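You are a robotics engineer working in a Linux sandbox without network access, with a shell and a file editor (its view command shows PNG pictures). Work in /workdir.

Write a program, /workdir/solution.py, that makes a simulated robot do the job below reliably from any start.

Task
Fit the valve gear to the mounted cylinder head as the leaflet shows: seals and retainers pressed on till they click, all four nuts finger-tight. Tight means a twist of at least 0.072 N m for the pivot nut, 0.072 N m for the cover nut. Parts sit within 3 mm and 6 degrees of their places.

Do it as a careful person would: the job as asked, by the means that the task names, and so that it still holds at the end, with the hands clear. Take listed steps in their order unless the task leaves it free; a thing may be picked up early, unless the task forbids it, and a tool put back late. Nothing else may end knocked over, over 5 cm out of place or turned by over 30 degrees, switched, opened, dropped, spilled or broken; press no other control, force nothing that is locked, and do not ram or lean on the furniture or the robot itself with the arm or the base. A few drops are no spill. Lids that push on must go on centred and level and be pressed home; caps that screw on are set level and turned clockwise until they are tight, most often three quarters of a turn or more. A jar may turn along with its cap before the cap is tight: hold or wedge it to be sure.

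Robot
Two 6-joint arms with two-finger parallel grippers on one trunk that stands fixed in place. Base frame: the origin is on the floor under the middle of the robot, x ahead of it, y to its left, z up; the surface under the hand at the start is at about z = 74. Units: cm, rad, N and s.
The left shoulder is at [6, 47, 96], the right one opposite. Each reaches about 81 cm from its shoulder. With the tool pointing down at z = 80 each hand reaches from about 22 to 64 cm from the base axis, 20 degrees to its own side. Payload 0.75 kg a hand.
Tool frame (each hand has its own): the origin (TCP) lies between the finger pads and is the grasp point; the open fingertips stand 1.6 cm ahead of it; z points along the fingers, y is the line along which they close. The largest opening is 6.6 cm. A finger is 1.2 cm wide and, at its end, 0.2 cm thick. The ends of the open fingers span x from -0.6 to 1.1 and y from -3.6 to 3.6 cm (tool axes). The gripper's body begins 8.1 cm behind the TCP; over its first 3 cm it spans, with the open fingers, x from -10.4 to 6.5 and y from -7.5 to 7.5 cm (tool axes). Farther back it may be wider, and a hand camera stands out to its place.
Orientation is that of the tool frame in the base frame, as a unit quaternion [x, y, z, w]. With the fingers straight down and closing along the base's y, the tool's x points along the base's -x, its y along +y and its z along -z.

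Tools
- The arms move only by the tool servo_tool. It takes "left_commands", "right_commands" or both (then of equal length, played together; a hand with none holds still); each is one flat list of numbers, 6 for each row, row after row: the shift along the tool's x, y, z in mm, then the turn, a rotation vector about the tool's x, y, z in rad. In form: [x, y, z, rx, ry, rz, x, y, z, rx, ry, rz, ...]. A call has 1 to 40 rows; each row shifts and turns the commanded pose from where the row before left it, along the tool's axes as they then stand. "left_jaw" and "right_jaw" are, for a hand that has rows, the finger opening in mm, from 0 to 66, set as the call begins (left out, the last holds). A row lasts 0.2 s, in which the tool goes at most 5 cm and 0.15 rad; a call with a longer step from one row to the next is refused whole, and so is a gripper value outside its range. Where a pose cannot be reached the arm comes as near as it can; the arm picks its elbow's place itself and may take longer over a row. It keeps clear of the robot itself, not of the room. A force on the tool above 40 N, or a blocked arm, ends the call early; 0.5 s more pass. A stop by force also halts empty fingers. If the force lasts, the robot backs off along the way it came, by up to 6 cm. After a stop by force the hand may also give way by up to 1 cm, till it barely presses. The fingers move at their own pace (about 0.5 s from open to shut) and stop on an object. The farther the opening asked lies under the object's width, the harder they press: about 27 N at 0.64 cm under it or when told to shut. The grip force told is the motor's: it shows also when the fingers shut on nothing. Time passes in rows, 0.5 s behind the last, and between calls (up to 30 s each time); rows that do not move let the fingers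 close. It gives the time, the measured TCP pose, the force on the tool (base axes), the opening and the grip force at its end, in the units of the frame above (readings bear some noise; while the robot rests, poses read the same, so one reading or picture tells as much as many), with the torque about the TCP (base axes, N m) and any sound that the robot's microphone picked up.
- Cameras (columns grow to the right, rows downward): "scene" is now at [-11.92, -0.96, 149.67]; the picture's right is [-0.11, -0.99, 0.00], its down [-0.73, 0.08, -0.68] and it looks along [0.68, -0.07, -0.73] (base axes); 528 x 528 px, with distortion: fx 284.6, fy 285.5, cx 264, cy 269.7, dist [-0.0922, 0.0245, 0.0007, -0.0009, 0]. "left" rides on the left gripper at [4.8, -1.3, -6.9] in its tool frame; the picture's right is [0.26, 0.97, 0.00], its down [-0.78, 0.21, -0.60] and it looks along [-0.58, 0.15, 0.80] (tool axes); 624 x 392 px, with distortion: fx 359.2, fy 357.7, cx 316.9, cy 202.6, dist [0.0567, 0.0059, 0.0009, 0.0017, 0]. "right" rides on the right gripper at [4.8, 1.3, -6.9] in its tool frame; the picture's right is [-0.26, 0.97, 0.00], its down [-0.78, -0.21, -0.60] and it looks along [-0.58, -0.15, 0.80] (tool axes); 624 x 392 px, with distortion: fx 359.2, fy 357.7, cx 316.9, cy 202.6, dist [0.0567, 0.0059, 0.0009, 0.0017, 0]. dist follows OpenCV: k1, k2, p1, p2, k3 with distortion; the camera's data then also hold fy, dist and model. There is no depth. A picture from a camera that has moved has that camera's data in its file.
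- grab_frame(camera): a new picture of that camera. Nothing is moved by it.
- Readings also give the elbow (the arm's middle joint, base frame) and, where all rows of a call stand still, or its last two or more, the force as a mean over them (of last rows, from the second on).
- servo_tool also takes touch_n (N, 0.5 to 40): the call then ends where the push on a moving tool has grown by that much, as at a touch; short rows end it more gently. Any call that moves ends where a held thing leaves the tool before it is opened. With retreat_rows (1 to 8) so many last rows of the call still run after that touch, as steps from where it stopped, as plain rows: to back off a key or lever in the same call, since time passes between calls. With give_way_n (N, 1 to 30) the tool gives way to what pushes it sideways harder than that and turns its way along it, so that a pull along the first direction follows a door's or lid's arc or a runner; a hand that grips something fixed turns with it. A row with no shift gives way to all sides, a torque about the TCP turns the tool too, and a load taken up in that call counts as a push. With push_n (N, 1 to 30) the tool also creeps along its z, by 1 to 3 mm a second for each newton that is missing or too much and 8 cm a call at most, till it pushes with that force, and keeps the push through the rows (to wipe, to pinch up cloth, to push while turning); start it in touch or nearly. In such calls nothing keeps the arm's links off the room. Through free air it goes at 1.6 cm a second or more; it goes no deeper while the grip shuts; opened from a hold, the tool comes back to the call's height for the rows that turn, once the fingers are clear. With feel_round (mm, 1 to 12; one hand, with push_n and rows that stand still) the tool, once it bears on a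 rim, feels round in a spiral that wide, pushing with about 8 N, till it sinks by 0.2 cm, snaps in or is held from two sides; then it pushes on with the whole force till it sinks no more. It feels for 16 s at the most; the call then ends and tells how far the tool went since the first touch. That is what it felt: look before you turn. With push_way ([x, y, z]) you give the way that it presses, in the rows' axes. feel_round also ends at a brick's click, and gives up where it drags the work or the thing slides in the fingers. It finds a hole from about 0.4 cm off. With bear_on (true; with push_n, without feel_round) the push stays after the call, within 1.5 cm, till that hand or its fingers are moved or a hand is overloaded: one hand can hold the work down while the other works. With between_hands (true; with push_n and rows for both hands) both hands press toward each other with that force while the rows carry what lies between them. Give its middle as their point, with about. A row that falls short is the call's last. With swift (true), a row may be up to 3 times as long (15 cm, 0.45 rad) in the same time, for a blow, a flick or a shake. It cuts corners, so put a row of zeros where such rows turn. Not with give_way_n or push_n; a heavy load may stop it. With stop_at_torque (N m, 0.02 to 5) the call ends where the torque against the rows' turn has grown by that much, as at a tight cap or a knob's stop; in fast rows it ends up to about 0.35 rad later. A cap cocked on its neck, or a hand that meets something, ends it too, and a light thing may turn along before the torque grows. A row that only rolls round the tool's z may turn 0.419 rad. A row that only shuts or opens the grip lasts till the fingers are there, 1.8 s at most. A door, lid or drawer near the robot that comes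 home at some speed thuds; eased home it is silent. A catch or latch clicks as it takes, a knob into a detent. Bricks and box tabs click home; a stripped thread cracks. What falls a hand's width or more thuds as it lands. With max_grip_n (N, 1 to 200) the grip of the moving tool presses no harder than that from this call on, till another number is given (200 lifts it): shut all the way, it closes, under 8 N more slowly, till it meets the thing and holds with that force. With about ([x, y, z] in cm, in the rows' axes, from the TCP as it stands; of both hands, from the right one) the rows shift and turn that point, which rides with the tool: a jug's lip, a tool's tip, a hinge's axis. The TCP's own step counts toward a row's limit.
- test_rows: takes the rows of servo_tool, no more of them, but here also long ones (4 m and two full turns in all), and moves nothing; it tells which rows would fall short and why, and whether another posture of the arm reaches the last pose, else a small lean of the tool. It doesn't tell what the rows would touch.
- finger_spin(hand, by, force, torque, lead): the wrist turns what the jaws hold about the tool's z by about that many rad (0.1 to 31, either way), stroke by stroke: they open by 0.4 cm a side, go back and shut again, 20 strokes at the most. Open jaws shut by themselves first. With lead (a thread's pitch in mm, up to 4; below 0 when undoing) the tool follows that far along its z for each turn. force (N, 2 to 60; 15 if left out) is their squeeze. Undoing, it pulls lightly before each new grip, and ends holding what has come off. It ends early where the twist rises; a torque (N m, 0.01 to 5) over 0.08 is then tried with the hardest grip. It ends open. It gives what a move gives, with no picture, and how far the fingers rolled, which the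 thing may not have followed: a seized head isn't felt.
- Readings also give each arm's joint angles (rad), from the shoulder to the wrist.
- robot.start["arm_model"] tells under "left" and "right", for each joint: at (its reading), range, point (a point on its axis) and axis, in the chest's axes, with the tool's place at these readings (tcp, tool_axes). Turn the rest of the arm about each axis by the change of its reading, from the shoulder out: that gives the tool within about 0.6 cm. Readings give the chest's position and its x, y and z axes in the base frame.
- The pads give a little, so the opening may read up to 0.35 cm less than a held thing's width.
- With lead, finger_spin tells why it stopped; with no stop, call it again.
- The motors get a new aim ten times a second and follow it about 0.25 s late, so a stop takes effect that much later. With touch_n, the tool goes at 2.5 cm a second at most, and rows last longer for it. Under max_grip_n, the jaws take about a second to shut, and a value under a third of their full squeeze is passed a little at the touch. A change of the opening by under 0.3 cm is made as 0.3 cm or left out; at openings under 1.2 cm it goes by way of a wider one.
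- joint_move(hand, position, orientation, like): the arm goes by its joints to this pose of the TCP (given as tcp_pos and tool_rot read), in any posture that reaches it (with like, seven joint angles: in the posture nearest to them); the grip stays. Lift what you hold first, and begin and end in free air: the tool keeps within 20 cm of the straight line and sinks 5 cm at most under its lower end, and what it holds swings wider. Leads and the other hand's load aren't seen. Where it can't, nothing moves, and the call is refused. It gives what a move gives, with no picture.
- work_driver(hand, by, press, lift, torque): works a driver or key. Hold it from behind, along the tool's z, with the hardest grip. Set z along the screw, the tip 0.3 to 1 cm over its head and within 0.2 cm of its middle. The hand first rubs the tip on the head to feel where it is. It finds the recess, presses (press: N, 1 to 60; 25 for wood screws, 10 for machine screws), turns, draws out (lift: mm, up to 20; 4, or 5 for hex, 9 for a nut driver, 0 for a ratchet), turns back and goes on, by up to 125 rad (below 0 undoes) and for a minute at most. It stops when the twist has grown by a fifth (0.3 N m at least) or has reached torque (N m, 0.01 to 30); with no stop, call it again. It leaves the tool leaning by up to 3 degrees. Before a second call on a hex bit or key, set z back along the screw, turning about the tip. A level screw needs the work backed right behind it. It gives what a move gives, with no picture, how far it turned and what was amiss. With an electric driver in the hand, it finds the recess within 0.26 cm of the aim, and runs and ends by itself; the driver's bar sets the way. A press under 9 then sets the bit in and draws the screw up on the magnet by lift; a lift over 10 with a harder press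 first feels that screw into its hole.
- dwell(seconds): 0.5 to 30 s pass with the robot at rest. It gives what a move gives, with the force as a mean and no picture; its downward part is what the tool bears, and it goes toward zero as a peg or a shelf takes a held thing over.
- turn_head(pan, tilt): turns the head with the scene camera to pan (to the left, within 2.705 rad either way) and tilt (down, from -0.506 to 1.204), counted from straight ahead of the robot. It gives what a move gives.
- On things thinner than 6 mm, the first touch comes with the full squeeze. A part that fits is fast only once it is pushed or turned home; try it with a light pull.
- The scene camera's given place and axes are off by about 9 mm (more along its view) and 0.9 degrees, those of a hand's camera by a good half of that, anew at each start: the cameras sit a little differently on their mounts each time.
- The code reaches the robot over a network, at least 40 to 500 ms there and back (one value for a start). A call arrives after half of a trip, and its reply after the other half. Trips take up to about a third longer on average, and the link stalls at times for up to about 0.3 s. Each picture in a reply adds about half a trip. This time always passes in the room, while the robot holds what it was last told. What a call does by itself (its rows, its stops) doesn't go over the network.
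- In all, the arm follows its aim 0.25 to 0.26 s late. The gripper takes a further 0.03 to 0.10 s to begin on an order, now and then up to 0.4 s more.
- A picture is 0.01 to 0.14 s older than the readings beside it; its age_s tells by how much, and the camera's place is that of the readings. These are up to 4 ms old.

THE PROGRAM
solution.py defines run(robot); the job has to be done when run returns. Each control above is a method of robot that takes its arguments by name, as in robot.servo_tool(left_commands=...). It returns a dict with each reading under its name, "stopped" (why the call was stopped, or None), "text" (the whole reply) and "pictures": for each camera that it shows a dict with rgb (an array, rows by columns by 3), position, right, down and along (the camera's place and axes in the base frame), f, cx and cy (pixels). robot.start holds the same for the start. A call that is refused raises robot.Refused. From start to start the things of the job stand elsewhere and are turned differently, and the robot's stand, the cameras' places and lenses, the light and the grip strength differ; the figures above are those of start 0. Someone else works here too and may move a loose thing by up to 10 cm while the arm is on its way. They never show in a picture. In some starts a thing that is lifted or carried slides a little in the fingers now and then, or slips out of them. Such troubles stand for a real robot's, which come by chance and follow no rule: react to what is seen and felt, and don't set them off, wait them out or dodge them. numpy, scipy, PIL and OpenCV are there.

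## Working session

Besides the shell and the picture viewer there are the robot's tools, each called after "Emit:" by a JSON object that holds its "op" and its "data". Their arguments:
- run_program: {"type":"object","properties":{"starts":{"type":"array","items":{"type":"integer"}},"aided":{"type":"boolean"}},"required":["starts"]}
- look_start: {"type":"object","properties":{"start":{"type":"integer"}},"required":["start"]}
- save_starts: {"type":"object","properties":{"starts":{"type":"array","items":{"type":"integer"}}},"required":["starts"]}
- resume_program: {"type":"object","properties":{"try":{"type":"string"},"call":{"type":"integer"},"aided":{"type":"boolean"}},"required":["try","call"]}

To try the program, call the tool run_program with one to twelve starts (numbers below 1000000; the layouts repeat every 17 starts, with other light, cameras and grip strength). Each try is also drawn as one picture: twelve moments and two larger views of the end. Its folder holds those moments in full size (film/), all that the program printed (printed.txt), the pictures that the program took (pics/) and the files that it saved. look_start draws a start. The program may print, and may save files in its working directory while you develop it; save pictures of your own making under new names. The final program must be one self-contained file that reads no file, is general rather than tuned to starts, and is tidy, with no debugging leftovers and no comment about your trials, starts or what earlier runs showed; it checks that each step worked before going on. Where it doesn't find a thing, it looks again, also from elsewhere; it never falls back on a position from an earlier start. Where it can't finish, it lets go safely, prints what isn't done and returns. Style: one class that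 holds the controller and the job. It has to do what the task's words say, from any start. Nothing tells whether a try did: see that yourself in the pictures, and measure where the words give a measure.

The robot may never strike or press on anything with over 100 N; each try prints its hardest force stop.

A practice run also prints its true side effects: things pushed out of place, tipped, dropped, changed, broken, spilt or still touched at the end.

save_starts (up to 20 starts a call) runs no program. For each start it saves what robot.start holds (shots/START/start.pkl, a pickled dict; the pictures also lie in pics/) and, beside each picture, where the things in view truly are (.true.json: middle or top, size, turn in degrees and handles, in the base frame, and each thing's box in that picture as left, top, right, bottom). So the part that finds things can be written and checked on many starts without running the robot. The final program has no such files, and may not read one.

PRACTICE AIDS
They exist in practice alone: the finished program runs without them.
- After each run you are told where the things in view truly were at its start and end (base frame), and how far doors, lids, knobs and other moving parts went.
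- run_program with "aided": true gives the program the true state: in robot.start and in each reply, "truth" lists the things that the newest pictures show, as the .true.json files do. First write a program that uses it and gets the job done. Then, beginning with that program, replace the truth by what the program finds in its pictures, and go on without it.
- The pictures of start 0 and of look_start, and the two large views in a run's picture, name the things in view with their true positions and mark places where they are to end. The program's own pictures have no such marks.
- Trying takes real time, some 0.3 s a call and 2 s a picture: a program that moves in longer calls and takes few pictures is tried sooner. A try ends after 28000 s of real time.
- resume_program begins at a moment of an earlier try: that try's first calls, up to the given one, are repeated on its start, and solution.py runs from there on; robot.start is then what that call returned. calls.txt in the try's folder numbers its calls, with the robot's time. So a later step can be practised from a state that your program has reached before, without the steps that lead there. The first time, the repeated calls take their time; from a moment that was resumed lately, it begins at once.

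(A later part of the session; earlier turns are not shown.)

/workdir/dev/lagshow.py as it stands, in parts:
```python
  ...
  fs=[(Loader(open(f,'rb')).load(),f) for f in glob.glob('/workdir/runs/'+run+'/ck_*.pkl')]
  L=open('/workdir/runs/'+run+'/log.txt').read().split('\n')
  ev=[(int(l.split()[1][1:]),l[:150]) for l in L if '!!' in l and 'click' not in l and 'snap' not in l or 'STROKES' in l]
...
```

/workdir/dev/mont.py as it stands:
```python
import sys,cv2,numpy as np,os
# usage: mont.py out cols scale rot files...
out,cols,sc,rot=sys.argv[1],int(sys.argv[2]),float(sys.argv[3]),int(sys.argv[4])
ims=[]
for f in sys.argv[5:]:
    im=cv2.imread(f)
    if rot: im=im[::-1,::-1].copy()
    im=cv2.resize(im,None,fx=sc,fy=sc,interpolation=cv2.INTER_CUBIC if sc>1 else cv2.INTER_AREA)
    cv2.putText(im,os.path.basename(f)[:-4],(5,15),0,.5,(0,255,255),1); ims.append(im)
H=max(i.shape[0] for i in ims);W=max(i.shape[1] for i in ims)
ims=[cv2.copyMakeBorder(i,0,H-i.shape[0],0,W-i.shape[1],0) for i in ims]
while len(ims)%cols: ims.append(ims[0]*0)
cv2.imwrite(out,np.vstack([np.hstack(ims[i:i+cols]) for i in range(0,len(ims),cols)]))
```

View /tmp/m.jpg

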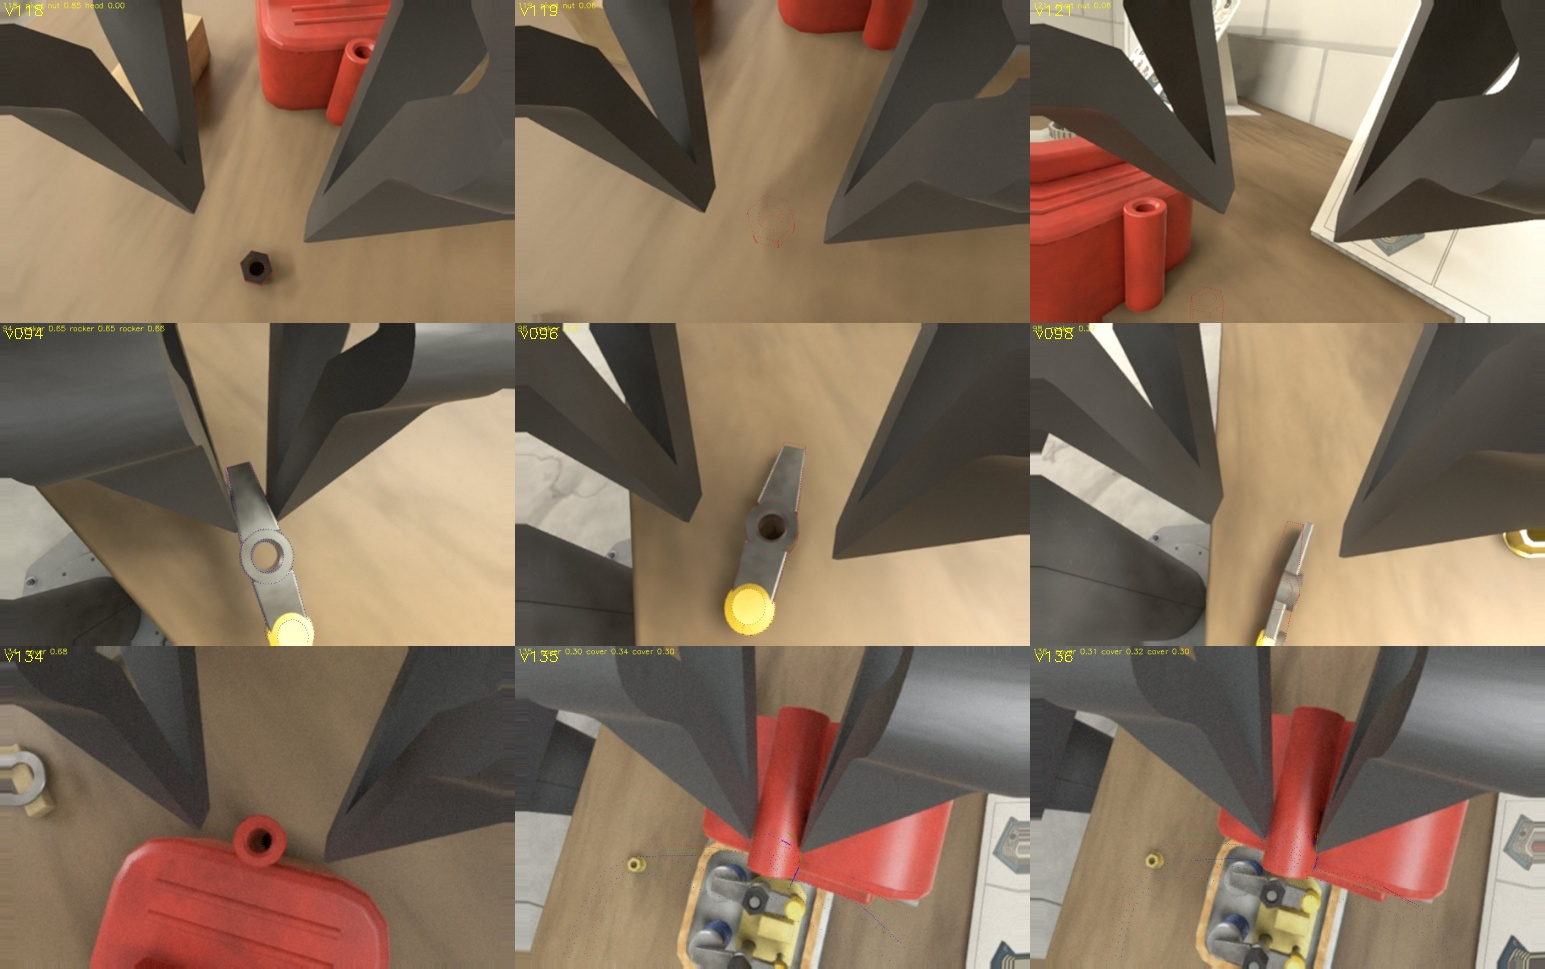

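```bash
cd /workdir/runs; for f in 0[12]*/log.txt; do grep -H -B2 "left the tool" $f | cut -c1-160 | sed 's/\/log.txt//' ; done | grep -v "^--" | head -30; echo; grep -h -B3 TROUBLE 028_start37/log.txt 028_start43/log.txt 028_start50/log.txt 028_start44/log.txt| cut -c1-150 | grep -v "^--"; grep -h "PLAN cover " 028_start*/log.txt
```

```text
015_start0-1113 #569   TRUE pivot nut [ 0.5 -2.2 14.4] -179.0 0 [13.8 15. ]
015_start0-1113 #569   TRUE pivot nut [ 0.5  2.2 13.7] 113.0 0 [13.1 14.3]
015_start0:1115 #570   !! servo_tool ['stopped in row 3 (right hand): the held thing left the tool; the commanded pose is now the measured one']
015_start0-1430 #714    stroke 6 [1.25 1.25 1.25] 15.57 [-8.9  8.4 -0.2]
015_start0-1512 #741    stroke 12 [1.25 1.25 1.25] 15.32 [-10.5   9.7  -0.3]
015_start0:1520 #744   !! servo_tool ['stopped in row 2 (left hand): the held thing left the tool; the commanded pose is now the measured one']
019_start20-1078 #585     on mm [0.2 0.5] z 13.71 deg [0.1 0.1 0.2] F [-3.  3.  9.] w 1.31
019_start20-1082 #586     turned mm [0.2 0.3] z 13.74 deg [  0.1   0.1 -59.7] F [-14.   9.   3.] w 1.31
019_start20:1082 #587   !! servo_tool ['stopped in row 6 (left hand): the held thing left the tool; the commanded pose is now the measured one']
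019_start20-2413 #1243    stroke 6 [1.25 1.25] 15.46 [-9.19  4.7  -1.49]
019_start20-2504 #1281    stroke 12 [1.25 1.25] 15.21 [-9.71  4.78 -1.68]
019_start20:2578 #1315   !! servo_tool ['stopped in row 15 (left hand): the held thing left the tool; the commanded pose is now the measured one']
019_start20-2597 #1323   v162 head score 0.92 len 16 sur 0.8 mm [-0.2  0.5  0.1] deg [0.  0.1 0.1]
019_start20-2607 #1327    stroke 0 [1.38 1.38] 15.01 [-8.94  4.13 -0.71]
019_start20:2616 #1333   !! servo_tool ['stopped in row 2 (left hand): the held thing left the tool; the commanded pose is now the measured one']
019_start20-2638 #1344   v164 head score 0.82 len 14 sur 1.3 mm [ 0.2 -0.2  0.6] deg [ 0.   0.4 -0.2]
019_start20-2650 #1349    stroke 0 [1.38 1.41] 14.97 [-6.24  3.08 -0.39]
019_start20:2661 #1355   !! servo_tool ['stopped in row 12 (left hand): the held thing left the tool; the commanded pose is now the measured one']
019_start20-2678 #1363   v166 head score 0.90 len 13 sur 0.8 mm [0.1 0.1 0.3] deg [-0.   0.3 -0.1]
019_start20-2689 #1367    stroke 0 [1.41 1.41] 14.97 [-6.37  2.82 -0.43]
019_start20:2699 #1373   !! servo_tool ['stopped in row 3 (left hand): the held thing left the tool; the commanded pose is now the measured one']
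019_start20-3107 #1576    stroke 0 [1.22 1.22] 15.21 [-1.12  0.13  0.54]
019_start20-3180 #1614    stroke 6 [1.25 1.22] 15.1 [-7.99  5.23 -0.84]
019_start20:3227 #1637   !! servo_tool ['stopped in row 12 (left hand): the held thing left the tool; the commanded pose is now the measured one']
019_start20-3242 #1644 STROKES left [ 35.   -13.42 -73.42] 0
019_start20-3246 #1646   v180 head score 0.90 len 11 sur 0.5 mm [ 0.  -0.1  0.1] deg [0.1 0.1 0. ]
019_start20:3252 #1651   !! servo_tool ['stopped in row 11 (left hand): the held thing left the tool; the commanded pose is now the measured one']
019_start20-3266 #1658 STROKES left [ 35.   -13.42 -73.42] 0
019_start20-3270 #1660   v182 head score 0.92 len 10 sur 0.3 mm [ 0.  -0.   0.1] deg [0.  0.1 0. ]
019_start20:3274 #1664   !! servo_tool ['stopped in row 12 (left hand): the held thing left the tool; the commanded pose is now the measured one']

297 #119   v39 seal score 0.96 len 40 sur 0.8 mm [-0.6  0.4 -0.1] deg [-1.1  3.7  0.2]
297 #119   v39 retainer score 0.76 len 66 sur 1.4 mm [-0.8  1.7 -5. ] deg [-2.6 -0.4  0.2]
299 #121   v40 seal score 0.12 len 49 sur 1.3 mm [ 0.8 -0.1 -1.1] deg [ 0.8  0.4 -0.1]
299 #121 TROUBLE the seal is no longer where it was
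704 #380   v96 head score 0.00 len 0 sur 0.0 mm [0. 0. 0.] deg [0. 0. 0.]
704 #380   v96 rocker score 0.67 len 47 sur 0.8 mm [ 0.5 -0.3  1.3] deg [ 0.1 -0.1 -0.3]
707 #382   v97 rocker score 0.67 len 215 sur 0.9 mm [-0.3 -0.2 -0.2] deg [0.1 0.4 0.5]
708 #383 TROUBLE a pose is out of reach
713 #387   v98 rocker score 0.80 len 19 sur 0.2 mm [0.  0.  0.1] deg [-0.2 -0.1 -0.3]
715 #389   v99 rocker score 0.65 len 220 sur 0.7 mm [ 0.  -0.3 -0.1] deg [0.1 0.3 0.1]
720 #394 gripped rocker 0.0 25.4
721 #395 TROUBLE the fingers missed the rocker
726 #399   v100 rocker score 0.67 len 112 sur 1.9 mm [17.5 -5.5 -2.3] deg [-0.2  0.7  5.3]
726 #399   v100 head score 0.00 len 0 sur 0.0 mm [0. 0. 0.] deg [0. 0. 0.]
726 #399   v100 gasket score 0.00 len 0 sur 0.0 mm [0. 0. 0.] deg [0. 0. 0.]
726 #399 TROUBLE the rocker lies otherwise than it seemed from afar
810 #443   v110 pivot nut score 0.00 len 0 sur 0.0 mm [0. 0. 0.] deg [0. 0. 0.]
812 #445   v111 rocker score 0.73 len 224 sur 1.8 mm [-0.1 -0.3 -1.2] deg [0.  1.  0.1]
815 #448 gripped rocker 0.0 25.3
816 #449 TROUBLE the fingers missed the rocker
787 #345     past mm [0.5 0.7] z 12.18 deg [ 0.8 -0.4 -0.7] F [ 8. 11. -3.] w 1.29 TRUE [ 0.59  0.02 12.2 ] yaw -1 tilt 1
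789 #347   v89 plate score 0.81 len 208 sur 0.1 mm [ 0.  0. -0.] deg [ 0. -0.  0.]
789 #347   v89 head score 0.58 len 143 sur 0.8 mm [-0.  -0.1 -0.1] deg [-0.1 -0.2 -0.2]
789 #347 TROUBLE the plate does not go on
1573 #722   v138 pivot nut score 0.93 len 65 sur 0.6 mm [ 1.8 -1.1 -1.5] deg [ 0.  -0.5 -3.4]
1573 #722   v138 gasket score 0.00 len 0 sur 0.0 mm [0. 0. 0.] deg [0. 0. 0.]
1573 #722   v138 sticks score 0.00 len 0 sur 0.0 mm [0. 0. 0.] deg [0. 0. 0.]
1573 #722 TROUBLE the pivot nut lies otherwise than it seemed from afar
2193 #993 CHECKPOINT 14 call 993
2193 #993 PLAN cover [62.11 11.5 ] left t30 A c6.3 at[0. 0.] h-69>-60 STAGE [ 38.88 -12.04]
2205 #996   v156 cover score 0.35 len 295 sur 2.0 mm [15.5 12.9 -0. ] deg [-0.  -0.1 -0.5]
2205 #996 TROUBLE the cover is no longer where it was
777 #332 gripped rod 0.43 32.8
789 #335   v87 rod score 0.92 len 23 sur 1.0 mm [ 2.7 -3.   0.4] deg [-1.8 -1.6  0. ]
789 #335   v87 head score 0.65 len 66 sur 2.1 mm [ 1.1 -0.7  1.7] deg [-0.  -0.3 -0.3]
789 #335 TROUBLE a pose is out of reach
2142 #930    stroke 40 [1.33 0.   0.   0.   0.  ] 13.05 -0.3 [ 2.8 -3.6 -1.7]
2154 #937   !! servo_tool ['stopped in row 2 (left hand): the held thing left the tool; the commanded pose is now the measured one']
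2162 #941    stroke 41 [1.3 0.  0.  0.  0. ] 13.05 -0.4 [10.7 -8.8 -1.2]
2162 #941 TROUBLE the fingers keep missing the pivot nut
1322 #702    stroke 2 [0. 0.] 13.68 -0.2 [10.9  8.3  0.9]
1353 #718    stroke 4 [0. 0.] 13.66 -0.3 [ 7.7  6.  -0.6]
1369 #726    stroke 5 [0. 0.] 13.66 -0.4 [ 8.1  6.3 -0.3]
1369 #726 TROUBLE the fingers keep missing the pivot nut
1855 #1005   v125 head score 0.00 len 0 sur 0.0 mm [0. 0. 0.] deg [0. 0. 0.]
1855 #1005   v125 cover nut score 0.00 len 0 sur 0.0 mm [0. 0. 0.] deg [0. 0. 0.]
1855 #1005   v125 sticks score 0.78 len 163 sur 2.6 mm [ 1.1 -9.2 -1.6] deg [ 0.   0.7 -0.3]
1855 #1005 TROUBLE the gasket lies otherwise than it seemed from afar
1837 #990 PLAN cover [61.14 36.25] left t0 B c3.9 at[0. 0.] h171>-120 STAGE [40.33  3.02]
1866 #1007 PLAN cover [40.33  3.02] left t35 B c1.3 at[0. 0.] h-120>-1 
1910 #1035 PLAN cover nut [58.9  20.31] left t15 A c1.2 at[0. 0.] h-36>-11 
2196 #1152 PLAN cover nut [41.2  11.29] left t35 A c2.5 at[0. 0.] h50>-11 
1605 #730 PLAN cover [51.3  21.37] left t0 A c7.3 at[0. 0.] h-172>-45 STAGE [47.02 20.09]
1637 #747 PLAN cover [47.02 20.09] left t30 B c4.8 at[0.  5.8] h-135>-90 
2193 #993 PLAN cover [62.11 11.5 ] left t30 A c6.3 at[0. 0.] h-69>-60 STAGE [ 38.88 -12.04]
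2213 #999 PLAN cover [65.7  15.46] left t35 B c6.6 at[0. 0.] h-69>-45 STAGE [ 38.88 -12.03]
2251 #1016 PLAN cover [ 38.88 -12.03] right t40 B c2.3 at[0. 0.] h135>1 
2327 #1054 PLAN cover nut [39.04 13.75] left t30 A c1.9 at[0. 0.] h97>-9 
2771 #1244 PLAN cover nut [49.69 11.57] left t0 A c4.4 at[0. 0.] h76>60 STAGE [37.5   8.23]
2805 #1258 PLAN cover nut [37.5   8.23] right t25 A c1.6 at[0. 0.] h60>61 
1903 #1035 PLAN cover [63.85 15.8 ] left t35 B skew c8.1 at[1.8 0. ] h-97>-135 STAGE [39.73  4.49]
1934 #1055 PLAN cover [39.73  4.49] right t30 B c1.1 at[0. 0.] h45>0 
1980 #1083 PLAN cover [54.84 -8.05] right t30 B c1.1 at[0. 0.] h0>0 
2020 #1112 PLAN cover [54.81 -8.03] right t30 B c1.1 at[0. 0.] h0>0 
2059 #1140 PLAN cover [54.83 -8.03] right t30 B c1.1 at[0. 0.] h0>0 
2113 #1177 PLAN cover [54.77 -8.06] right t30 B c1.1 at[0. 0.] h0>0 
2154 #1206 PLAN cover [54.78 -8.06] right t30 B c1.1 at[0. 0.] h0>0 
2196 #1234 PLAN cover [54.84 -8.07] right t30 B c1.1 at[0. 0.] h-1>0 
2236 #1262 PLAN cover [54.83 -8.02] right t30 B c1.1 at[0. 0.] h-1>0 
2278 #1291 PLAN cover [54.82 -8.03] right t30 B c1.1 at[0. 0.] h-2>0 
2318 #1319 PLAN cover [54.76 -8.02] right t30 B c1.1 at[0. 0.] h-2>0 
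2374 #1357 PLAN cover [54.73 -8.02] right t30 B c1.1 at[0. 0.] h-2>0 
2415 #1385 PLAN cover [54.76 -8.01] right t30 B c1.1 at[0. 0.] h-2>0 
2455 #1413 PLAN cover [54.78 -8.03] right t30 B c1.1 at[0. 0.] h-2>0 
2496 #1442 PLAN cover [54.72 -8.01] right t30 B c1.1 at[0. 0.] h-2>0 
2537 #1470 PLAN cover [54.77 -8.  ] right t30 B c1.1 at[0. 0.] h-2>0 
2580 #1500 PLAN cover [54.77 -8.03] right t30 B c1.1 at[0. 0.] h-2>0 
2620 #1529 PLAN cover [54.78 -8.04] right t30 B c1.1 at[0. 0.] h-2>0 
2662 #1557 PLAN cover [54.78 -8.01] right t30 B c1.1 at[0. 0.] h-2>0 
2701 #1583 PLAN cover [54.75 -8.  ] right t30 B c1.1 at[0. 0.] h-2>0 
2741 #1612 PLAN cover [54.78 -8.03] right t30 B c1.1 at[0. 0.] h-2>0 
2784 #1641 PLAN cover [54.76 -8.02] right t30 B c1.1 at[0. 0.] h-2>0 
2826 #1671 PLAN cover [54.76 -8.03] right t30 B c1.1 at[0. 0.] h-2>0 
2868 #1698 PLAN cover [54.82 -8.04] right t30 B c1.1 at[0. 0.] h-1>0 
2258 #990 PLAN cover [59.49 17.82] left t15 B c5.7 at[0. 0.] h-77>-30 STAGE [39.1  -5.74]
2302 #1008 PLAN cover [39.1  -5.74] right t40 B c2.8 at[0. 0.] h150>1 
2361 #1036 PLAN cover nut [ 44.47 -19.91] right t0 A c4.8 at[0. 0.] h111>135 STAGE [40.92 -7.43]
2393 #1050 PLAN cover nut [40.92 -7.43] left t30 A c2.0 at[0. 0.] h-45>-9 
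2829 #1233 PLAN cover nut [ 48.1  -27.61] right t25 A c1.6 at[0. 0.] h157>71 
1554 #726 PLAN cover [44.68 18.99] left t35 B c1.8 at[0. 0.] h179>0 
1570 #732 PLAN cover [44.73 19.01] left t35 B c1.8 at[0. 0.] h179>0 
1578 #735 PLAN cover [45.1  18.61] left t30 B skew c4.3 at[-1.8  0. ] h179>0 
1591 #742 PLAN cover [44.71 18.84] left t40 B c2.7 at[1.8 0. ] h179>0 
1644 #772 PLAN cover [44.23 -2.82] right t20 B c0.6 at[0. 0.] h-1>0 
1690 #801 PLAN cover [44.32 -2.86] right t20 B c0.6 at[0. 0.] h-1>0 
1734 #829 PLAN cover [44.33 -2.86] right t20 B c0.6 at[0. 0.] h-1>0 
1775 #857 PLAN cover [44.31 -2.87] right t20 B c0.6 at[0. 0.] h-1>0 
1816 #882 PLAN cover [44.34 -2.9 ] right t20 B c0.6 at[0. 0.] h-1>0 
1861 #912 PLAN cover [44.32 -2.85] right t20 B c0.6 at[0. 0.] h0>0 
1904 #940 PLAN cover [44.32 -2.87] right t20 B c0.6 at[0. 0.] h-1>0 
1946 #967 PLAN cover [44.32 -2.86] right t20 B c0.6 at[0. 0.] h-1>0 
1986 #993 PLAN cover [44.32 -2.89] right t20 B c0.6 at[0. 0.] h0>0 
2028 #1021 PLAN cover [44.31 -2.85] right t20 B c0.6 at[0. 0.] h-1>0 
2070 #1050 PLAN cover [44.32 -2.91] right t20 B c0.6 at[0. 0.] h-1>0 
2113 #1079 PLAN cover [44.32 -2.87] right t20 B c0.6 at[0. 0.] h-1>0 
2171 #1114 PLAN cover [44.31 -2.91] right t20 B c0.6 at[0. 0.] h0>0 
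2216 #1143 PLAN cover [44.31 -2.87] right t20 B c0.6 at[0. 0.] h-1>0 
2258 #1171 PLAN cover [44.32 -2.87] right t20 B c0.6 at[0. 0.] h-1>0 
2300 #1198 PLAN cover [44.31 -2.86] right t20 B c0.6 at[0. 0.] h-1>0 
2344 #1228 PLAN cover [44.31 -2.88] right t20 B c0.6 at[0. 0.] h-1>0 
```

```bash
cd /workdir; cat dev/mv.py; grep -A22 -m1 "PLAN rocker" runs/028_start37/log.txt | cut -c1-150 | grep -v 'len 0' ; python dev/mv.py 028_start37 706 722;  python dev/mv.py 028_start37 809 817; grep "^80[0-9].*PLAN" runs/028_start37/log.txt
```

```text
import sys; sys.path.insert(0,'/workdir/dev')
from common import *
load(globals(),['a_geom.py','b_view.py','c_parts.py','d_arm.py'])
def moves(run):
    f=open(glob.glob('/workdir/runs/%s*/moves.pkl'%run)[0],'rb'); out=[]
    while 1:
        try: out.append(pickle.load(f))
        except EOFError: return out
if __name__=='__main__':
    for m in moves(sys.argv[1]):
        if float(sys.argv[2])<=m['t1']<=float(sys.argv[3]):
            L=Record(**m['links']); g=m['path'][-1]
            d=step_between(forward(L,g),forward(L,m['q1']))
            print('%.0f %-12s'%(m['t1'],m['by']),'q',m['q1'].round(2) if len(sys.argv)>4 else '','move',np.degrees(g-m['q0']).round(1),'aim-q',np.degrees(m['aim']-m['q1']).round(2),'miss',np.degrees(m['q1']-g).round(2),(d[:3]*10).round(1))
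698 #378 PLAN rocker [42.92 -9.26] left t45 B c2.5 at[0. 0.] h-12>-1 
704 #380   v96 rocker score 0.69 len 151 sur 1.9 mm [-0.  -0.9 -1.7] deg [-0.5 -0.   1.5]
704 #380   v96 rocker score 0.67 len 47 sur 0.8 mm [ 0.5 -0.3  1.3] deg [ 0.1 -0.1 -0.3]
707 #382   v97 rocker score 0.67 len 215 sur 0.9 mm [-0.3 -0.2 -0.2] deg [0.1 0.4 0.5]
708 #383 TROUBLE a pose is out of reach
708 #383 CHECKPOINT t02 call 383
711 #385 PLAN rocker [42.9 -9.3] left t35 B c2.8 at[-1.6  0. ] h-11>-1 
713 #387   v98 rocker score 0.69 len 148 sur 1.6 mm [ 0.3 -0.8 -1.8] deg [-0.8  0.6  0.4]
713 #387   v98 rocker score 0.80 len 19 sur 0.2 mm [0.  0.  0.1] deg [-0.2 -0.1 -0.3]
715 #389   v99 rocker score 0.65 len 220 sur 0.7 mm [ 0.  -0.3 -0.1] deg [0.1 0.3 0.1]
720 #394 gripped rocker 0.0 25.4
721 #395 TROUBLE the fingers missed the rocker
721 #395 CHECKPOINT t03 call 395
725 #397 PLAN rocker [42.9  -9.32] left t35 B c4.3 at[-1.6  0. ] h-11>-1 
726 #399   v100 rocker score 0.67 len 112 sur 1.9 mm [17.5 -5.5 -2.3] deg [-0.2  0.7  5.3]
726 #399 TROUBLE the rocker lies otherwise than it seemed from afar
726 #399 CHECKPOINT t04 call 399
728 #400 PLAN rocker [44.59 -9.85] right t0 A c3.3 at[0. 0.] h-6>-75 STAGE [41.31 -8.34]
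739 #403   v101 rocker score 0.74 len 141 sur 2.5 mm [ 1.8 -0.5 -3.2] deg [-0.8 -1.2 -1. ]
707 pick         q  move [  3.   10.7 -13.1  -1.8   0.1   4.4] aim-q [ 0.25  0.03 -1.7  -0.27  0.45  0.34] miss [-0.05 -0.23  0.68  0.24 -0.23 -0.3 ] [-0.9  0.9 -1. ]
708 pick         q  move [ 0.   1.6 -1.6  0.   0.1 -0.3] aim-q [ 0.06 -0.29 -1.15  0.07  0.18 -0.11] miss [ 0.01  0.14  0.02 -0.01  0.11 -0.09] [-0.1  0.9 -1.7]
711 recover      q  move [-1.8 -8.7  8.4 -0.   1.4 -1.1] aim-q [-0.03 -2.96 -0.49 -0.2   0.41  0.41] miss [-0.05 -0.04  0.28  0.11 -0.14 -0.59] [-0.7  0.2 -0.9]
713 travel       q  move [  0.5  -2.7  -1.9 -14.1   4.9  11.4] aim-q [ 0.26 -2.96 -1.2  -0.12  0.16  0.14] miss [-0.04 -0.03  0.06 -0.01  0.09 -0.03] [-0.5  0.3 -0.1]
715 pick         q  move [  2.4   9.8 -10.3  -0.6  -1.    2.4] aim-q [ 0.3   0.15 -2.06 -0.35  0.29  0.66] miss [-0.07 -0.33  0.91  0.21 -0.28 -0.54] [-1.2  1.4 -1.3]
716 pick         q  move [ 0.1  1.4 -1.4  0.  -0.2  0.1] aim-q [ 0.26 -0.28 -1.07 -0.   -0.27  0.21] miss [-0.01  0.14 -0.17 -0.03  0.11  0.02] [-0.1  0.  -0.7]
717 settle       q  move [ 0.   0.3 -0.   0.1 -0.3 -0.2] aim-q [ 0.08  0.03 -0.91 -0.01  0.26  0.38] miss [ 0.02 -0.18  0.15  0.13 -0.44 -0.47] [ 0.6 -1.3  1.5]
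718 settle       q  move [-0.   0.2 -0.2 -0.1  0.4  0.5] aim-q [ 0.06 -0.47 -0.84  0.17 -0.08 -0.06] miss [ 0.03  0.34 -0.38 -0.38  0.35  0.35] [-0.5  0.8 -2.3]
719 settle       q  move [-0.  -0.3  0.4  0.4 -0.3 -0.3] aim-q [-0.   -2.89 -0.94 -0.07  0.28  0.14] miss [-0.05 -0.16  0.67  0.22 -0.44 -0.2 ] [-0.8  0.5 -1.6]
810 travel       q  move [ -23.7   18.5   -2.6  -24.8  -20.  -158.9] aim-q [-0.05  0.12 -0.81 -0.28 -0.01 -0.07] miss [-0.06 -0.41 -0.09 -0.19 -0.26 -0.11] [ 0.9 -2.3  5.5]
812 pick         q  move [ -2.7  10.  -10.3   1.   -0.9  -3. ] aim-q [-0.06 -0.07 -1.49 -0.17  0.11 -0.19] miss [-0.02 -0.09  0.61  0.08 -0.17  0.04] [-1.   1.7 -2.7]
813 pick         q  move [ 0.   1.2 -1.  -0.4 -0.4  0.5] aim-q [ 0.09 -0.23 -1.08 -0.4  -0.28 -0.15] miss [-0.01  0.09  0.11 -0.01  0.1   0.29] [-0.9  0.8 -1.7]
814 settle       q  move [ 0.   0.4 -0.3 -0.1 -0.3 -0.1] aim-q [ 0.07 -0.12 -1.28 -0.14 -0.01 -0.33] miss [ 0.01 -0.04  0.29 -0.27 -0.19  0.12] [-0.5  0.2 -0.8]
803 #441 PLAN rocker [ 34.57 -14.56] left t40 B c3.2 at[-1.6  0. ] h-111>-1 
```

```bash
cd /workdir; grep -B14 -A8 -m1 "keep missing" runs/028_start44/log.txt | cut -c1-150; echo; grep -B22 -A6 -m1 "keep missing" runs/028_start50/log.txt | cut -c1-130; grep STROKES runs/028_start50/log.txt
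```

```text
1268 #669     turned mm [ 0.3 -0.1] z 13.72 deg [ -0.4   0.3 -59.4] F [-12. -10.  -0.] w 1.33
1270 #671   v119 pivot nut score 0.89 len 63 sur 0.9 mm [ 0.1  0.  -0.4] deg [ 0.  -1.1  0. ]
1270 #671   v119 head score 0.82 len 257 sur 0.8 mm [-0.1  0.2  0.4] deg [0.2 0.2 0. ]
1270 #671     pulled mm [-0.2 -0. ] z 13.73 deg [ -0.1  -0.4 -59.4] F [ -2.  -2. -19.] w 1.33 TRUE [ 0.5 -2.2 13.8] yaw 31 tilt 0
1276 #676   v120 head score 0.79 len 348 sur 0.8 mm [-0.2  0.2  0.4] deg [ 0.3  0.3 -0. ]
1276 #676 INSPECT v120 pivot nut score 0.94 sure 0.94 len 52 seat 0.57 other 0.94 [ 0.42 -2.19 13.68] yaw -30 tilt 0 False TRUE [ 0.5 -2.2 13.8] yaw 2
1276 #676 STROKES right [10.   68.64  8.64] 0
1280 #678   v121 head score 0.86 len 186 sur 1.1 mm [ 0.3 -0.   0.3] deg [-0.1  0.4  0. ]
1286 #684   !! servo_tool ['stopped in row 2 (right hand): the held thing left the tool; the commanded pose is now the measured one']
1292 #686    stroke 0 [0. 0.] 13.68 0.0 [11.6  9.   1.3]
1307 #694    stroke 1 [0. 0.] 13.68 -0.1 [-0.4  0.1 -3.2]
1322 #702    stroke 2 [0. 0.] 13.68 -0.2 [10.9  8.3  0.9]
1353 #718    stroke 4 [0. 0.] 13.66 -0.3 [ 7.7  6.  -0.6]
1369 #726    stroke 5 [0. 0.] 13.66 -0.4 [ 8.1  6.3 -0.3]
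1369 #726 TROUBLE the fingers keep missing the pivot nut
1369 #726 CHECKPOINT t01 call 726
1376 #731   v122 head score 0.81 len 351 sur 1.3 mm [-0.3  0.8  0.3] deg [0.3 0.3 0. ]
1376 #731 INSPECT v122 pivot nut score 0.94 sure 0.94 len 52 seat 0.58 other 0.94 [ 0.42 -2.19 13.65] yaw -32 tilt 0 False TRUE [ 0.5 -2.2 13.8] yaw -
1376 #731 STROKES right [10.   68.64  8.64] 0
1379 #733   v123 head score 0.86 len 186 sur 0.8 mm [-0.1 -0.2 -0.1] deg [-0.   0.3  0.1]
1389 #740    stroke 0 [1.36 1.36] 13.65 0.0 [4.8 2.8 1.5]
1460 #779    stroke 6 [1.36 1.36] 13.53 0.0 [7.2 5.1 1. ]
1532 #821    stroke 12 [1.36 1.36] 13.41 0.0 [-3.  -1.2 -0.9]

1580 #674     pulled mm [-0.6 -0.1] z 13.72 deg [ -0.1   0.1 -60. ] F [ -5.  -7. -19.] w 1.3 TRUE [ 0.5 -2.2 13.8] yaw -19 tilt 0
1586 #679   v133 head score 0.83 len 345 sur 0.7 mm [-0.4  0.2 -0.3] deg [-0.1 -0.  -0.1]
1586 #679 INSPECT v133 pivot nut score 0.92 sure 0.92 len 53 seat 0.57 other 0.92 [ 0.4  -2.21 13.68] yaw -20 tilt 0 False TRUE [ 
1586 #679 STROKES left [ 45.   -14.84 -74.84] 0
1596 #682   v134 head score 0.74 len 90 sur 1.3 mm [0.1 0.6 0.8] deg [-0.   0.1 -0. ]
1605 #686    stroke 0 [1.37 1.37] 13.68 0.0 [-8.3  6.  -0.7]
1682 #721    stroke 6 [1.37 1.37] 13.57 0.0 [-6.5  5.3 -1.1]
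1753 #749    stroke 12 [1.37 1.37] 13.45 0.0 [ 1.8 -1.7 -0.4]
1828 #782    stroke 18 [1.37 1.37] 13.32 0.0 [-5.4  3.2 -0.5]
1905 #816    stroke 24 [1.37 1.37] 13.2 0.0 [-9.4  7.1 -0.9]
1943 #832    stroke 27 [1.51 1.33] 13.13 0.0 [-9.3  7.4 -1.1]
1958 #840    stroke 28 [1.33 1.33 1.33 1.33 1.33] 13.11 0.0 [-0.3 -1.1 -0.8]
1982 #850    stroke 30 [1.33 1.33] 13.07 0.0 [ 5.4 -4.6  1.4]
2061 #886    stroke 36 [1.51 1.37] 13.05 0.0 [ 7.  -5.3 -1.5]
2071 #893   !! servo_tool ['stopped in row 2 (left hand): the held thing left the tool; the commanded pose is now the measured one
2081 #897    stroke 37 [1.3 0.  0.  0.  0. ] 13.05 0.0 [-1.3  1.4 -2.9]
2101 #908    stroke 38 [0. 0. 0. 0. 0.] 13.05 -0.1 [-2.   1.9 -2.4]
2121 #919    stroke 39 [0. 0. 0. 0. 0.] 13.05 -0.2 [ 7.1 -5.9 -1.6]
2134 #926   !! servo_tool ['stopped in row 2 (left hand): the held thing left the tool; the commanded pose is now the measured one
2142 #930    stroke 40 [1.33 0.   0.   0.   0.  ] 13.05 -0.3 [ 2.8 -3.6 -1.7]
2154 #937   !! servo_tool ['stopped in row 2 (left hand): the held thing left the tool; the commanded pose is now the measured one
2162 #941    stroke 41 [1.3 0.  0.  0.  0. ] 13.05 -0.4 [10.7 -8.8 -1.2]
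2162 #941 TROUBLE the fingers keep missing the pivot nut
2162 #941 CHECKPOINT t02 call 941
2169 #946   v135 head score 0.73 len 325 sur 2.0 mm [-0.1 -0.7 -2.8] deg [0.1 0.2 0. ]
2169 #946 INSPECT v135 pivot nut score 0.68 sure 0.73 len 26 seat 0.73 other 0.44 [ 0.38 -2.18 12.95] yaw 14 tilt 0 True TRUE [ 0.
2169 #946 STROKES left [ 45.   -14.84 -74.84] 0
2174 #948   v136 head score 0.77 len 128 sur 1.8 mm [ 0.7 -0.   1. ] deg [0.1 0.  0.1]
2185 #953    stroke 0 [1.51 1.33] 12.95 0.0 [-5.   4.4 -0.3]
1125 #495 STROKES right [40.   72.17 12.17] 0
1586 #679 STROKES left [ 45.   -14.84 -74.84] 0
2169 #946 STROKES left [ 45.   -14.84 -74.84] 0
2441 #1075 STROKES left [ 30.   -14.83 -74.83] 0
2883 #1260 STROKES right [20.   72.16 12.16] 0
```

```bash
cd /workdir; python dev/mv.py 028_start44 1276 1310 | cut -c1-170; echo;  python dev/mv.py 028_start44 1378 1392 | cut -c1-170; echo; python dev/mv.py 028_start50 2055 2095 | cut -c1-170
```

```text
1276 travel       q  move [  3.3 -21.   41.4  -2.7 -25.6  -5.6] aim-q [ 0.37 -3.15  1.22 -0.61 -1.62  0.29] miss [-0.21 -0.46  0.28  0.45 -0.4  -0.74] [ 0.5 -0.4  3. ]
1280 travel       q  move [ -8.1  26.1 -42.3  15.5  24.9 -58.1] aim-q [-0.02 -2.36  3.43  0.2  -3.11 -0.55] miss [-0.02  1.41 -2.85 -0.06  1.22  0.37] [2.6 1.3 0.7]
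1282 tighten      q  move [-0.  -1.2  5.3  0.1 -3.9 -0.6] aim-q [ 0.13 -4.56  3.03  0.03 -2.69 -0.72] miss [-0.03  0.59 -1.56  0.14  0.68  0.36] [1.5 1.3 2.4]
1283 settle       q  move [ 0.  -0.6  2.2 -0.1 -1.3 -0.4] aim-q [ 0.22 -4.47  3.38  0.02 -3.08 -0.66] miss [ 0.02  0.44 -1.82 -0.2   0.98  0.18] [1.8 0.7 5.2]
1284 settle       q  move [-0.  -0.4  1.8  0.2 -1.  -0.2] aim-q [ 0.09 -4.43  2.88  0.2  -2.46 -0.26] miss [ 0.01  0.4  -1.31 -0.08  0.36 -0.22] [2.2 1.3 3.2]
1285 settle       q  move [-0.  -0.4  1.3  0.1 -0.4  0.2] aim-q [ 0.11 -4.26  2.57  0.1  -2.31 -0.14] miss [-0.01  0.23 -1.01  0.02  0.21  0.05] [1.9 1.2 3.3]
1286 settle       q  move [ 0.  -0.2  1.  -0.  -0.2 -0.1] aim-q [ 0.1  -4.06  3.38  0.06 -3.25 -0.49] miss [-0.    0.03 -1.81 -0.09  1.15  0.  ] [1.6 0.7 9.5]
1288 swing_to     q  move [ 1.5 -1.7  5.  -4.7 -3.8 26.8] aim-q [0. 0. 0. 0. 0. 0.] miss [ -1.36   1.62  -5.     4.57   3.48 -26.83] [ 1.8  2.6 11.3]
1290 swing_to     q  move [ 3.   0.3  1.3 -9.6 -0.4 55.4] aim-q [ 0.05  0.58  0.35 -0.11 -0.45  0.23] miss [ 0.19 -1.71  0.4  -0.18 -1.29 -0.31] [ 2.9  4.  17.1]
1295 swing_to     q  move [ -3.8   4.1  -4.2  11.5   5.2 -63.7] aim-q [-0.06  1.16 -0.78  0.03  0.49 -0.25] miss [ 0.03 -2.3   1.52  0.11 -2.22 -0.24] [ 3.9  3.2 17.3]
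1296 settle       q  move [-0.   2.3 -1.5 -0.1  2.2  0.2] aim-q [-0.01  0.72 -0.39  0.01  0.5   0.22] miss [-0.02 -1.86  1.13 -0.17 -2.23 -0.31] [ 5.5  2.4 14.9]
1298 settle       q  move [ 0.   1.9 -1.1  0.2  2.2  0.3] aim-q [ 0.11  0.65 -0.47  0.2   0.51 -0.08] miss [ 0.13 -1.79  1.21 -0.06 -2.25 -0.  ] [ 4.1  3.9 13.6]
1299 settle       q  move [-0.1  1.8 -1.2  0.1  2.2  0. ] aim-q [-0.07  0.67 -1.35 -0.11  0.68  0.01] miss [ 0.04 -1.8   2.09  0.25 -2.41 -0.29] [2.3 2.8 8.8]
1300 settle       q  move [-0.   1.8 -2.1 -0.2  2.4  0.3] aim-q [-0.09  0.72  0.01  0.11 -0.19 -0.06] miss [ 0.05 -1.86  0.73 -0.27 -1.54 -0.02] [ 4.2  2.2 16.7]
1304 swing_to     q  move [ 1.4 -1.   4.8 -4.2 -2.9 26.5] aim-q [ 0.08 -1.37 -0.15 -0.02  0.02  0.36] miss [ 0.16 -2.65  1.71 -0.19 -2.12 -0.45] [ 2.6  3.  19.9]
1306 swing_to     q  move [ 2.   4.4 -5.1 -6.5  4.9 38. ] aim-q [ 0.11  0.74 -0.06 -0.1   0.09  0.53] miss [ 0.13 -1.88  0.8  -0.19 -1.82 -0.62] [ 3.9  3.9 16.8]
1310 swing_to     q  move [ -3.7   3.6  -3.2  11.4   4.5 -63.3] aim-q [-0.11  1.19 -0.92  0.18  0.49 -0.27] miss [ 0.08 -2.33  1.66 -0.04 -2.22 -0.21] [ 3.6  3.  16.7]

1379 travel       q  move [ -8.2  26.  -42.5  15.5  25.5 -56.1] aim-q [-0.1  -0.71 -0.33  0.02 -0.24 -0.18] miss [ 0.04  0.19  0.3   0.04 -0.81 -0.02] [ 1.1  1.4 -3.2]
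1381 tighten      q  move [-0.1 -0.3  2.8 -0.  -2.2 -0.3] aim-q [-0.07 -2.95 -0.46 -0.01 -0.18  0.05] miss [-0.02 -0.49  1.21 -0.1  -0.69 -0.23] [-0.5 -1.1 -1.5]
1382 settle       q  move [ 0.   0.5 -0.6  0.1  0.1  0.2] aim-q [ 0.1  -0.13 -1.43  0.15  0.37  0.39] miss [ 0.09 -0.34  1.2  -0.12 -0.72 -0.09] [-1.3 -0.2 -3. ]
1382 settle       q  move [-0.1  0.3 -1.2  0.1  0.7  0.1] aim-q [-0.17 -0.46 -1.32  0.04  0.53  0.21] miss [ 0.09 -0.    1.1   0.   -0.88  0.09] [-1.1  0.4 -5.8]
1383 settle       q  move [-0.1  0.  -1.1 -0.   0.9 -0.1] aim-q [-0.09 -1.81 -0.33 -0.13 -0.2  -0.17] miss [ 0.01 -0.09  0.11  0.02 -0.15  0.07] [0.1 0.3 0.5]
1387 swing_to     q  move [ 1.5 -1.2  2.4 -4.8 -2.  26.8] aim-q [ 0.12 -2.59 -0.33 -0.16 -0.03  0.09] miss [ 0.07 -0.12  0.66 -0.16 -0.56  0.21] [-0.3  0.  -2.2]
1388 swing_to     q  move [ 1.4  2.  -4.3 -4.4  3.6 25.9] aim-q [ 0.19 -0.39 -0.81 -0.37  0.23  0.42] miss [-0.   -0.07  0.58 -0.   -0.58 -0.12] [ 0.2  0.1 -2.3]

2057 swing_to     q  move [  5.8  -9.4  18.9 -23.6 -20.8  36.2] aim-q [ 0.32 -3.16  0.85 -0.21 -1.39  0.16] miss [-0.13  0.19 -0.88  0.17  1.19  0.14] [-0.7 -0.6  1.4]
2059 swing_to     q  move [  8.7   8.3 -15.8 -42.1  17.4  61.7] aim-q [ 0.24 -0.64  0.17 -0.88 -0.8   1.23] miss [-0.04  0.36 -1.05  0.55  0.98 -0.93] [-0.7 -0.1  0.8]
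2064 swing_to     q  move [-14.5  -0.2   0.1  64.6  -0.3 -97.8] aim-q [-0.25 -0.45 -0.68  0.85 -0.2  -1.01] miss [ 0.11  0.16 -0.21 -0.4   0.38  0.97] [ 0.1  1.2 -1.7]
2065 settle       q  move [-0.1 -0.2  0.2  0.4 -0.4 -1. ] aim-q [-0.25 -3.25  1.62  1.25 -1.52 -1.8 ] miss [ 0.1   0.21 -1.65 -0.8   1.37  1.77] [0.6 0.4 5.8]
2066 settle       q  move [-0.1 -0.2  1.6  0.8 -1.4 -1.8] aim-q [-0.23 -3.2   1.62  1.35 -1.53 -2.02] miss [ 0.08  0.16 -1.65 -0.9   1.38  1.99] [0.3 0.  6.3]
2067 settle       q  move [-0.1 -0.2  1.6  0.9 -1.4 -2. ] aim-q [-0.23 -3.2   1.71  1.35 -1.55 -2.03] miss [ 0.08  0.16 -1.74 -0.9   1.4   1.99] [ 0.4 -0.1  6.9]
2069 settle       q  move [-0.1 -0.2  1.7  0.9 -1.4 -2. ] aim-q [-0.22 -3.2   1.52  1.37 -1.37 -2.02] miss [ 0.07  0.16 -1.55 -0.92  1.22  1.98] [ 0.1 -0.3  5.8]
2071 swing_to     q  move [ 0.3 -1.8  4.8  0.2 -3.8 -0.5] aim-q [ 0.34 -2.86  0.64  0.48 -0.72 -0.34] miss [-0.15 -0.17 -0.67 -0.05  0.57  0.3 ] [-0.6 -1.3  5.9]
2073 swing_to     q  move [  3.1  -5.9  12.6  -9.5 -13.1  15.9] aim-q [0. 0. 0. 0. 0. 0.] miss [ 0.09 -0.24 -0.55 -0.29  0.45  0.9 ] [ 1.3 -0.   5.9]
2075 swing_to     q  move [  3.7  -1.9   4.7 -21.4  -6.4  29.9] aim-q [ 0.02 -1.79  0.35  0.42 -0.55 -0.36] miss [ 0.17 -1.17 -0.38 -0.5   0.35  0.66] [ 2.  -0.3 16.6]
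2077 swing_to     q  move [  3.7   3.   -3.1 -21.9   4.7  31. ] aim-q [ 0.09  0.83 -0.01  0.   -0.45  0.15] miss [ 0.1  -1.09 -0.88 -0.22  0.6   0.15] [ 1.9 -1.6 19.1]
2079 swing_to     q  move [  3.3   8.1 -12.8 -11.1  13.8  18.7] aim-q [ 0.12  0.9  -0.19 -0.39 -0.23  0.64] miss [ 0.07 -1.18 -0.7   0.06  0.41 -0.34] [ 1.8 -0.7 18.9]
2084 swing_to     q  move [-14.5   2.2  -0.9  65.9   1.  -99.1] aim-q [-0.21  1.24 -0.93  0.21  0.54 -0.2 ] miss [ 0.06 -1.52  0.04  0.24 -0.36  0.17] [ 2.2 -1.4 19.5]
2086 settle       q  move [-0.1  1.5 -0.  -0.2  0.4 -0.2] aim-q [-0.18  0.42  0.79  0.43 -0.59 -0.6 ] miss [ 0.03 -0.7  -1.68 -0.28  0.77  0.56] [ 2.2 -2.  19.1]
2088 settle       q  move [-0.   0.7  1.7  0.3 -0.8 -0.6] aim-q [-0.17  0.29  0.11  0.13 -0.06 -0.32] miss [ 0.02 -0.57 -0.14  0.32 -0.09  0.28] [ 1.5 -0.5  8.6]
2089 settle       q  move [-0.   0.6  0.1 -0.3  0.1 -0.3] aim-q [-0.01  0.33  0.34  0.02 -0.1  -0.55] miss [ 0.03 -0.61 -0.37  0.13  0.28  0.51] [ 1.3 -0.1  9.9]
2090 settle       q  move [-0.   0.6  0.4 -0.1 -0.3 -0.5] aim-q [-0.06  0.23  1.46  0.08 -1.03 -0.61] miss [-0.09 -0.51 -1.49  0.07  0.88  0.57] [ 1.3 -1.7 15.7]
2093 swing_to     q  move [ 0.5 -1.1  4.7 -0.8 -3.5  0.9] aim-q [ 0.11 -1.87  0.5   0.17 -0.4  -0.32] miss [ 0.08 -1.16 -0.53 -0.04  0.25  0.62] [ 2.1 -0.8 17.7]
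2094 swing_to     q  move [  2.9  -4.9  12.4  -9.5 -12.8  15.6] aim-q [ 0.25 -1.92  0.85 -0.32 -1.05  0.28] miss [-0.05 -1.06 -0.88  0.36  0.87  0.02] [ 1.9 -0.8 18.2]
```

```bash
cd /workdir; r=runs/028_start; python dev/mont.py /tmp/m.jpg 3 0.55 0 ${r}37/v099.jpg ${r}37/v100.jpg ${r}37/v111.jpg ${r}37/v112.jpg ${r}43/v088.jpg ${r}43/v089.jpg; grep -A4 "^815 " ${r}37/log.txt | cut -c1-150; grep -h -A8 "PLAN rocker.*-1.6" runs/0[12]*/log.txt | grep -e PLAN -e gripped | cut -c1-110 | head -24; awk '/CHECKPOINT 06/{p=1} /TROUBLE/{p=0} p' ${r}43/log.txt | grep -e PLAN -e past -e over | cut -c1-150 | head -12
```

```text
815 #448 gripped rocker 0.0 25.3
816 #449 TROUBLE the fingers missed the rocker
816 #449 CHECKPOINT t05 call 449
820 #451 PLAN rocker [ 34.56 -14.57] right t0 A c3.6 at[0. 0.] h-111>-75 STAGE [ 38.31 -12.3 ]
830 #454   v112 rocker score 0.68 len 151 sur 1.8 mm [ -7.4 -20.5   1.2] deg [ 0.4 -0.5 -2.4]
816 #426 PLAN rocker [42.9  -9.39] left t35 B c2.8 at[-1.6  0. ] h-11>-1 
828 #437 gripped rocker 0.0 24.0
834 #440 PLAN rocker [42.9  -9.41] left t35 B c4.3 at[-1.6  0. ] h-11>-1 
846 #452 gripped rocker 0.0 24.1
851 #455 PLAN rocker [44.28 -9.33] left t45 B c4.0 at[0. 0.] h-15>-1 
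941 #505 PLAN rocker [ 34.45 -14.68] left t40 B c3.2 at[-1.6  0. ] h-111>-1 
958 #515 gripped rocker 0.0 24.2
963 #518 PLAN rocker [ 34.44 -14.7 ] right t0 A c3.6 at[0. 0.] h-111>-75 STAGE [ 38.23 -12.39]
689 #399 PLAN rocker [ 61.9  -16.62] right t25 B skew c7.0 at[-1.6  0. ] h96>-135 STAGE [29.66 -7.78]
708 #412 gripped rocker 1.13 33.1
711 #385 PLAN rocker [42.9 -9.3] left t35 B c2.8 at[-1.6  0. ] h-11>-1 
720 #394 gripped rocker 0.0 25.4
725 #397 PLAN rocker [42.9  -9.32] left t35 B c4.3 at[-1.6  0. ] h-11>-1 
728 #400 PLAN rocker [44.59 -9.85] right t0 A c3.3 at[0. 0.] h-6>-75 STAGE [41.31 -8.34]
803 #441 PLAN rocker [ 34.57 -14.56] left t40 B c3.2 at[-1.6  0. ] h-111>-1 
815 #448 gripped rocker 0.0 25.3
820 #451 PLAN rocker [ 34.56 -14.57] right t0 A c3.6 at[0. 0.] h-111>-75 STAGE [ 38.31 -12.3 ]
737 #361 PLAN rocker [ 62.01 -16.59] right t25 B skew c6.7 at[-1.6  0. ] h96>-120 STAGE [29.67 -7.82]
755 #372 gripped rocker 1.2 25.4
602 #253 PLAN plate [ 47.87 -37.71] right t40 A c8.8 at[2.8 0. ] h97>1 
634 #270     over 14.00 mm [-0.3 -0.7] z 14.15 deg [ 0.1  0.4 -0.3] F [-8. -9. -1.] w 1.29
638 #273     past mm [1.  1.3] z 13.81 deg [ 0.6 -0.4 -0.4] F [ 3.  5. -3.] w 1.29 TRUE [ 0.59  0.1  13.8 ] yaw 0 tilt 1
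645 #279     over 14.00 mm [0.4 0.6] z 14.37 deg [ 0.3 -0.2  0. ] F [1. 2. 2.] w 1.29
655 #282     past mm [-0.1  0.7] z 13.45 deg [ 0.3  0.1 -0.4] F [ 2.  2. -4.] w 1.29 TRUE [ 0.49  0.   13.5 ] yaw 0 tilt 0
660 #286     over 12.14 mm [1.6 1.2] z 12.81 deg [ 0.4 -0.4 -0.2] F [10. 12. -2.] w 1.29
670 #289     past mm [0.2 0.6] z 11.96 deg [0.1 2.9 0. ] F [ 9. 11. -3.] w 1.29 TRUE [ 0.59  0.   11.8 ] yaw 0 tilt 3
678 #295     over 12.14 mm [2.  1.2] z 12.66 deg [ 0.3 -0.3 -0.4] F [ 9. 12. -2.] w 1.29
689 #298     past mm [-0.  0.] z 11.87 deg [-0.7  5.4  0.8] F [2. 4. 4.] w 1.29 TRUE [ 0.59 -0.02 11.6 ] yaw 1 tilt 5
696 #302     over 12.14 mm [-0.2 -0.5] z 12.31 deg [ 0.3  0.1 -0.1] F [-4. -7.  0.] w 1.29
706 #305     past mm [0.2 0.7] z 11.95 deg [0.4 0.2 0.3] F [ 5. 10. -2.] w 1.29 TRUE [ 0.49  0.   12.  ] yaw 0 tilt 0
709 #308     over 12.14 mm [0.7 1.2] z 12.53 deg [ 0.  -0.   0.1] F [-5. -8. -0.] w 1.29
```

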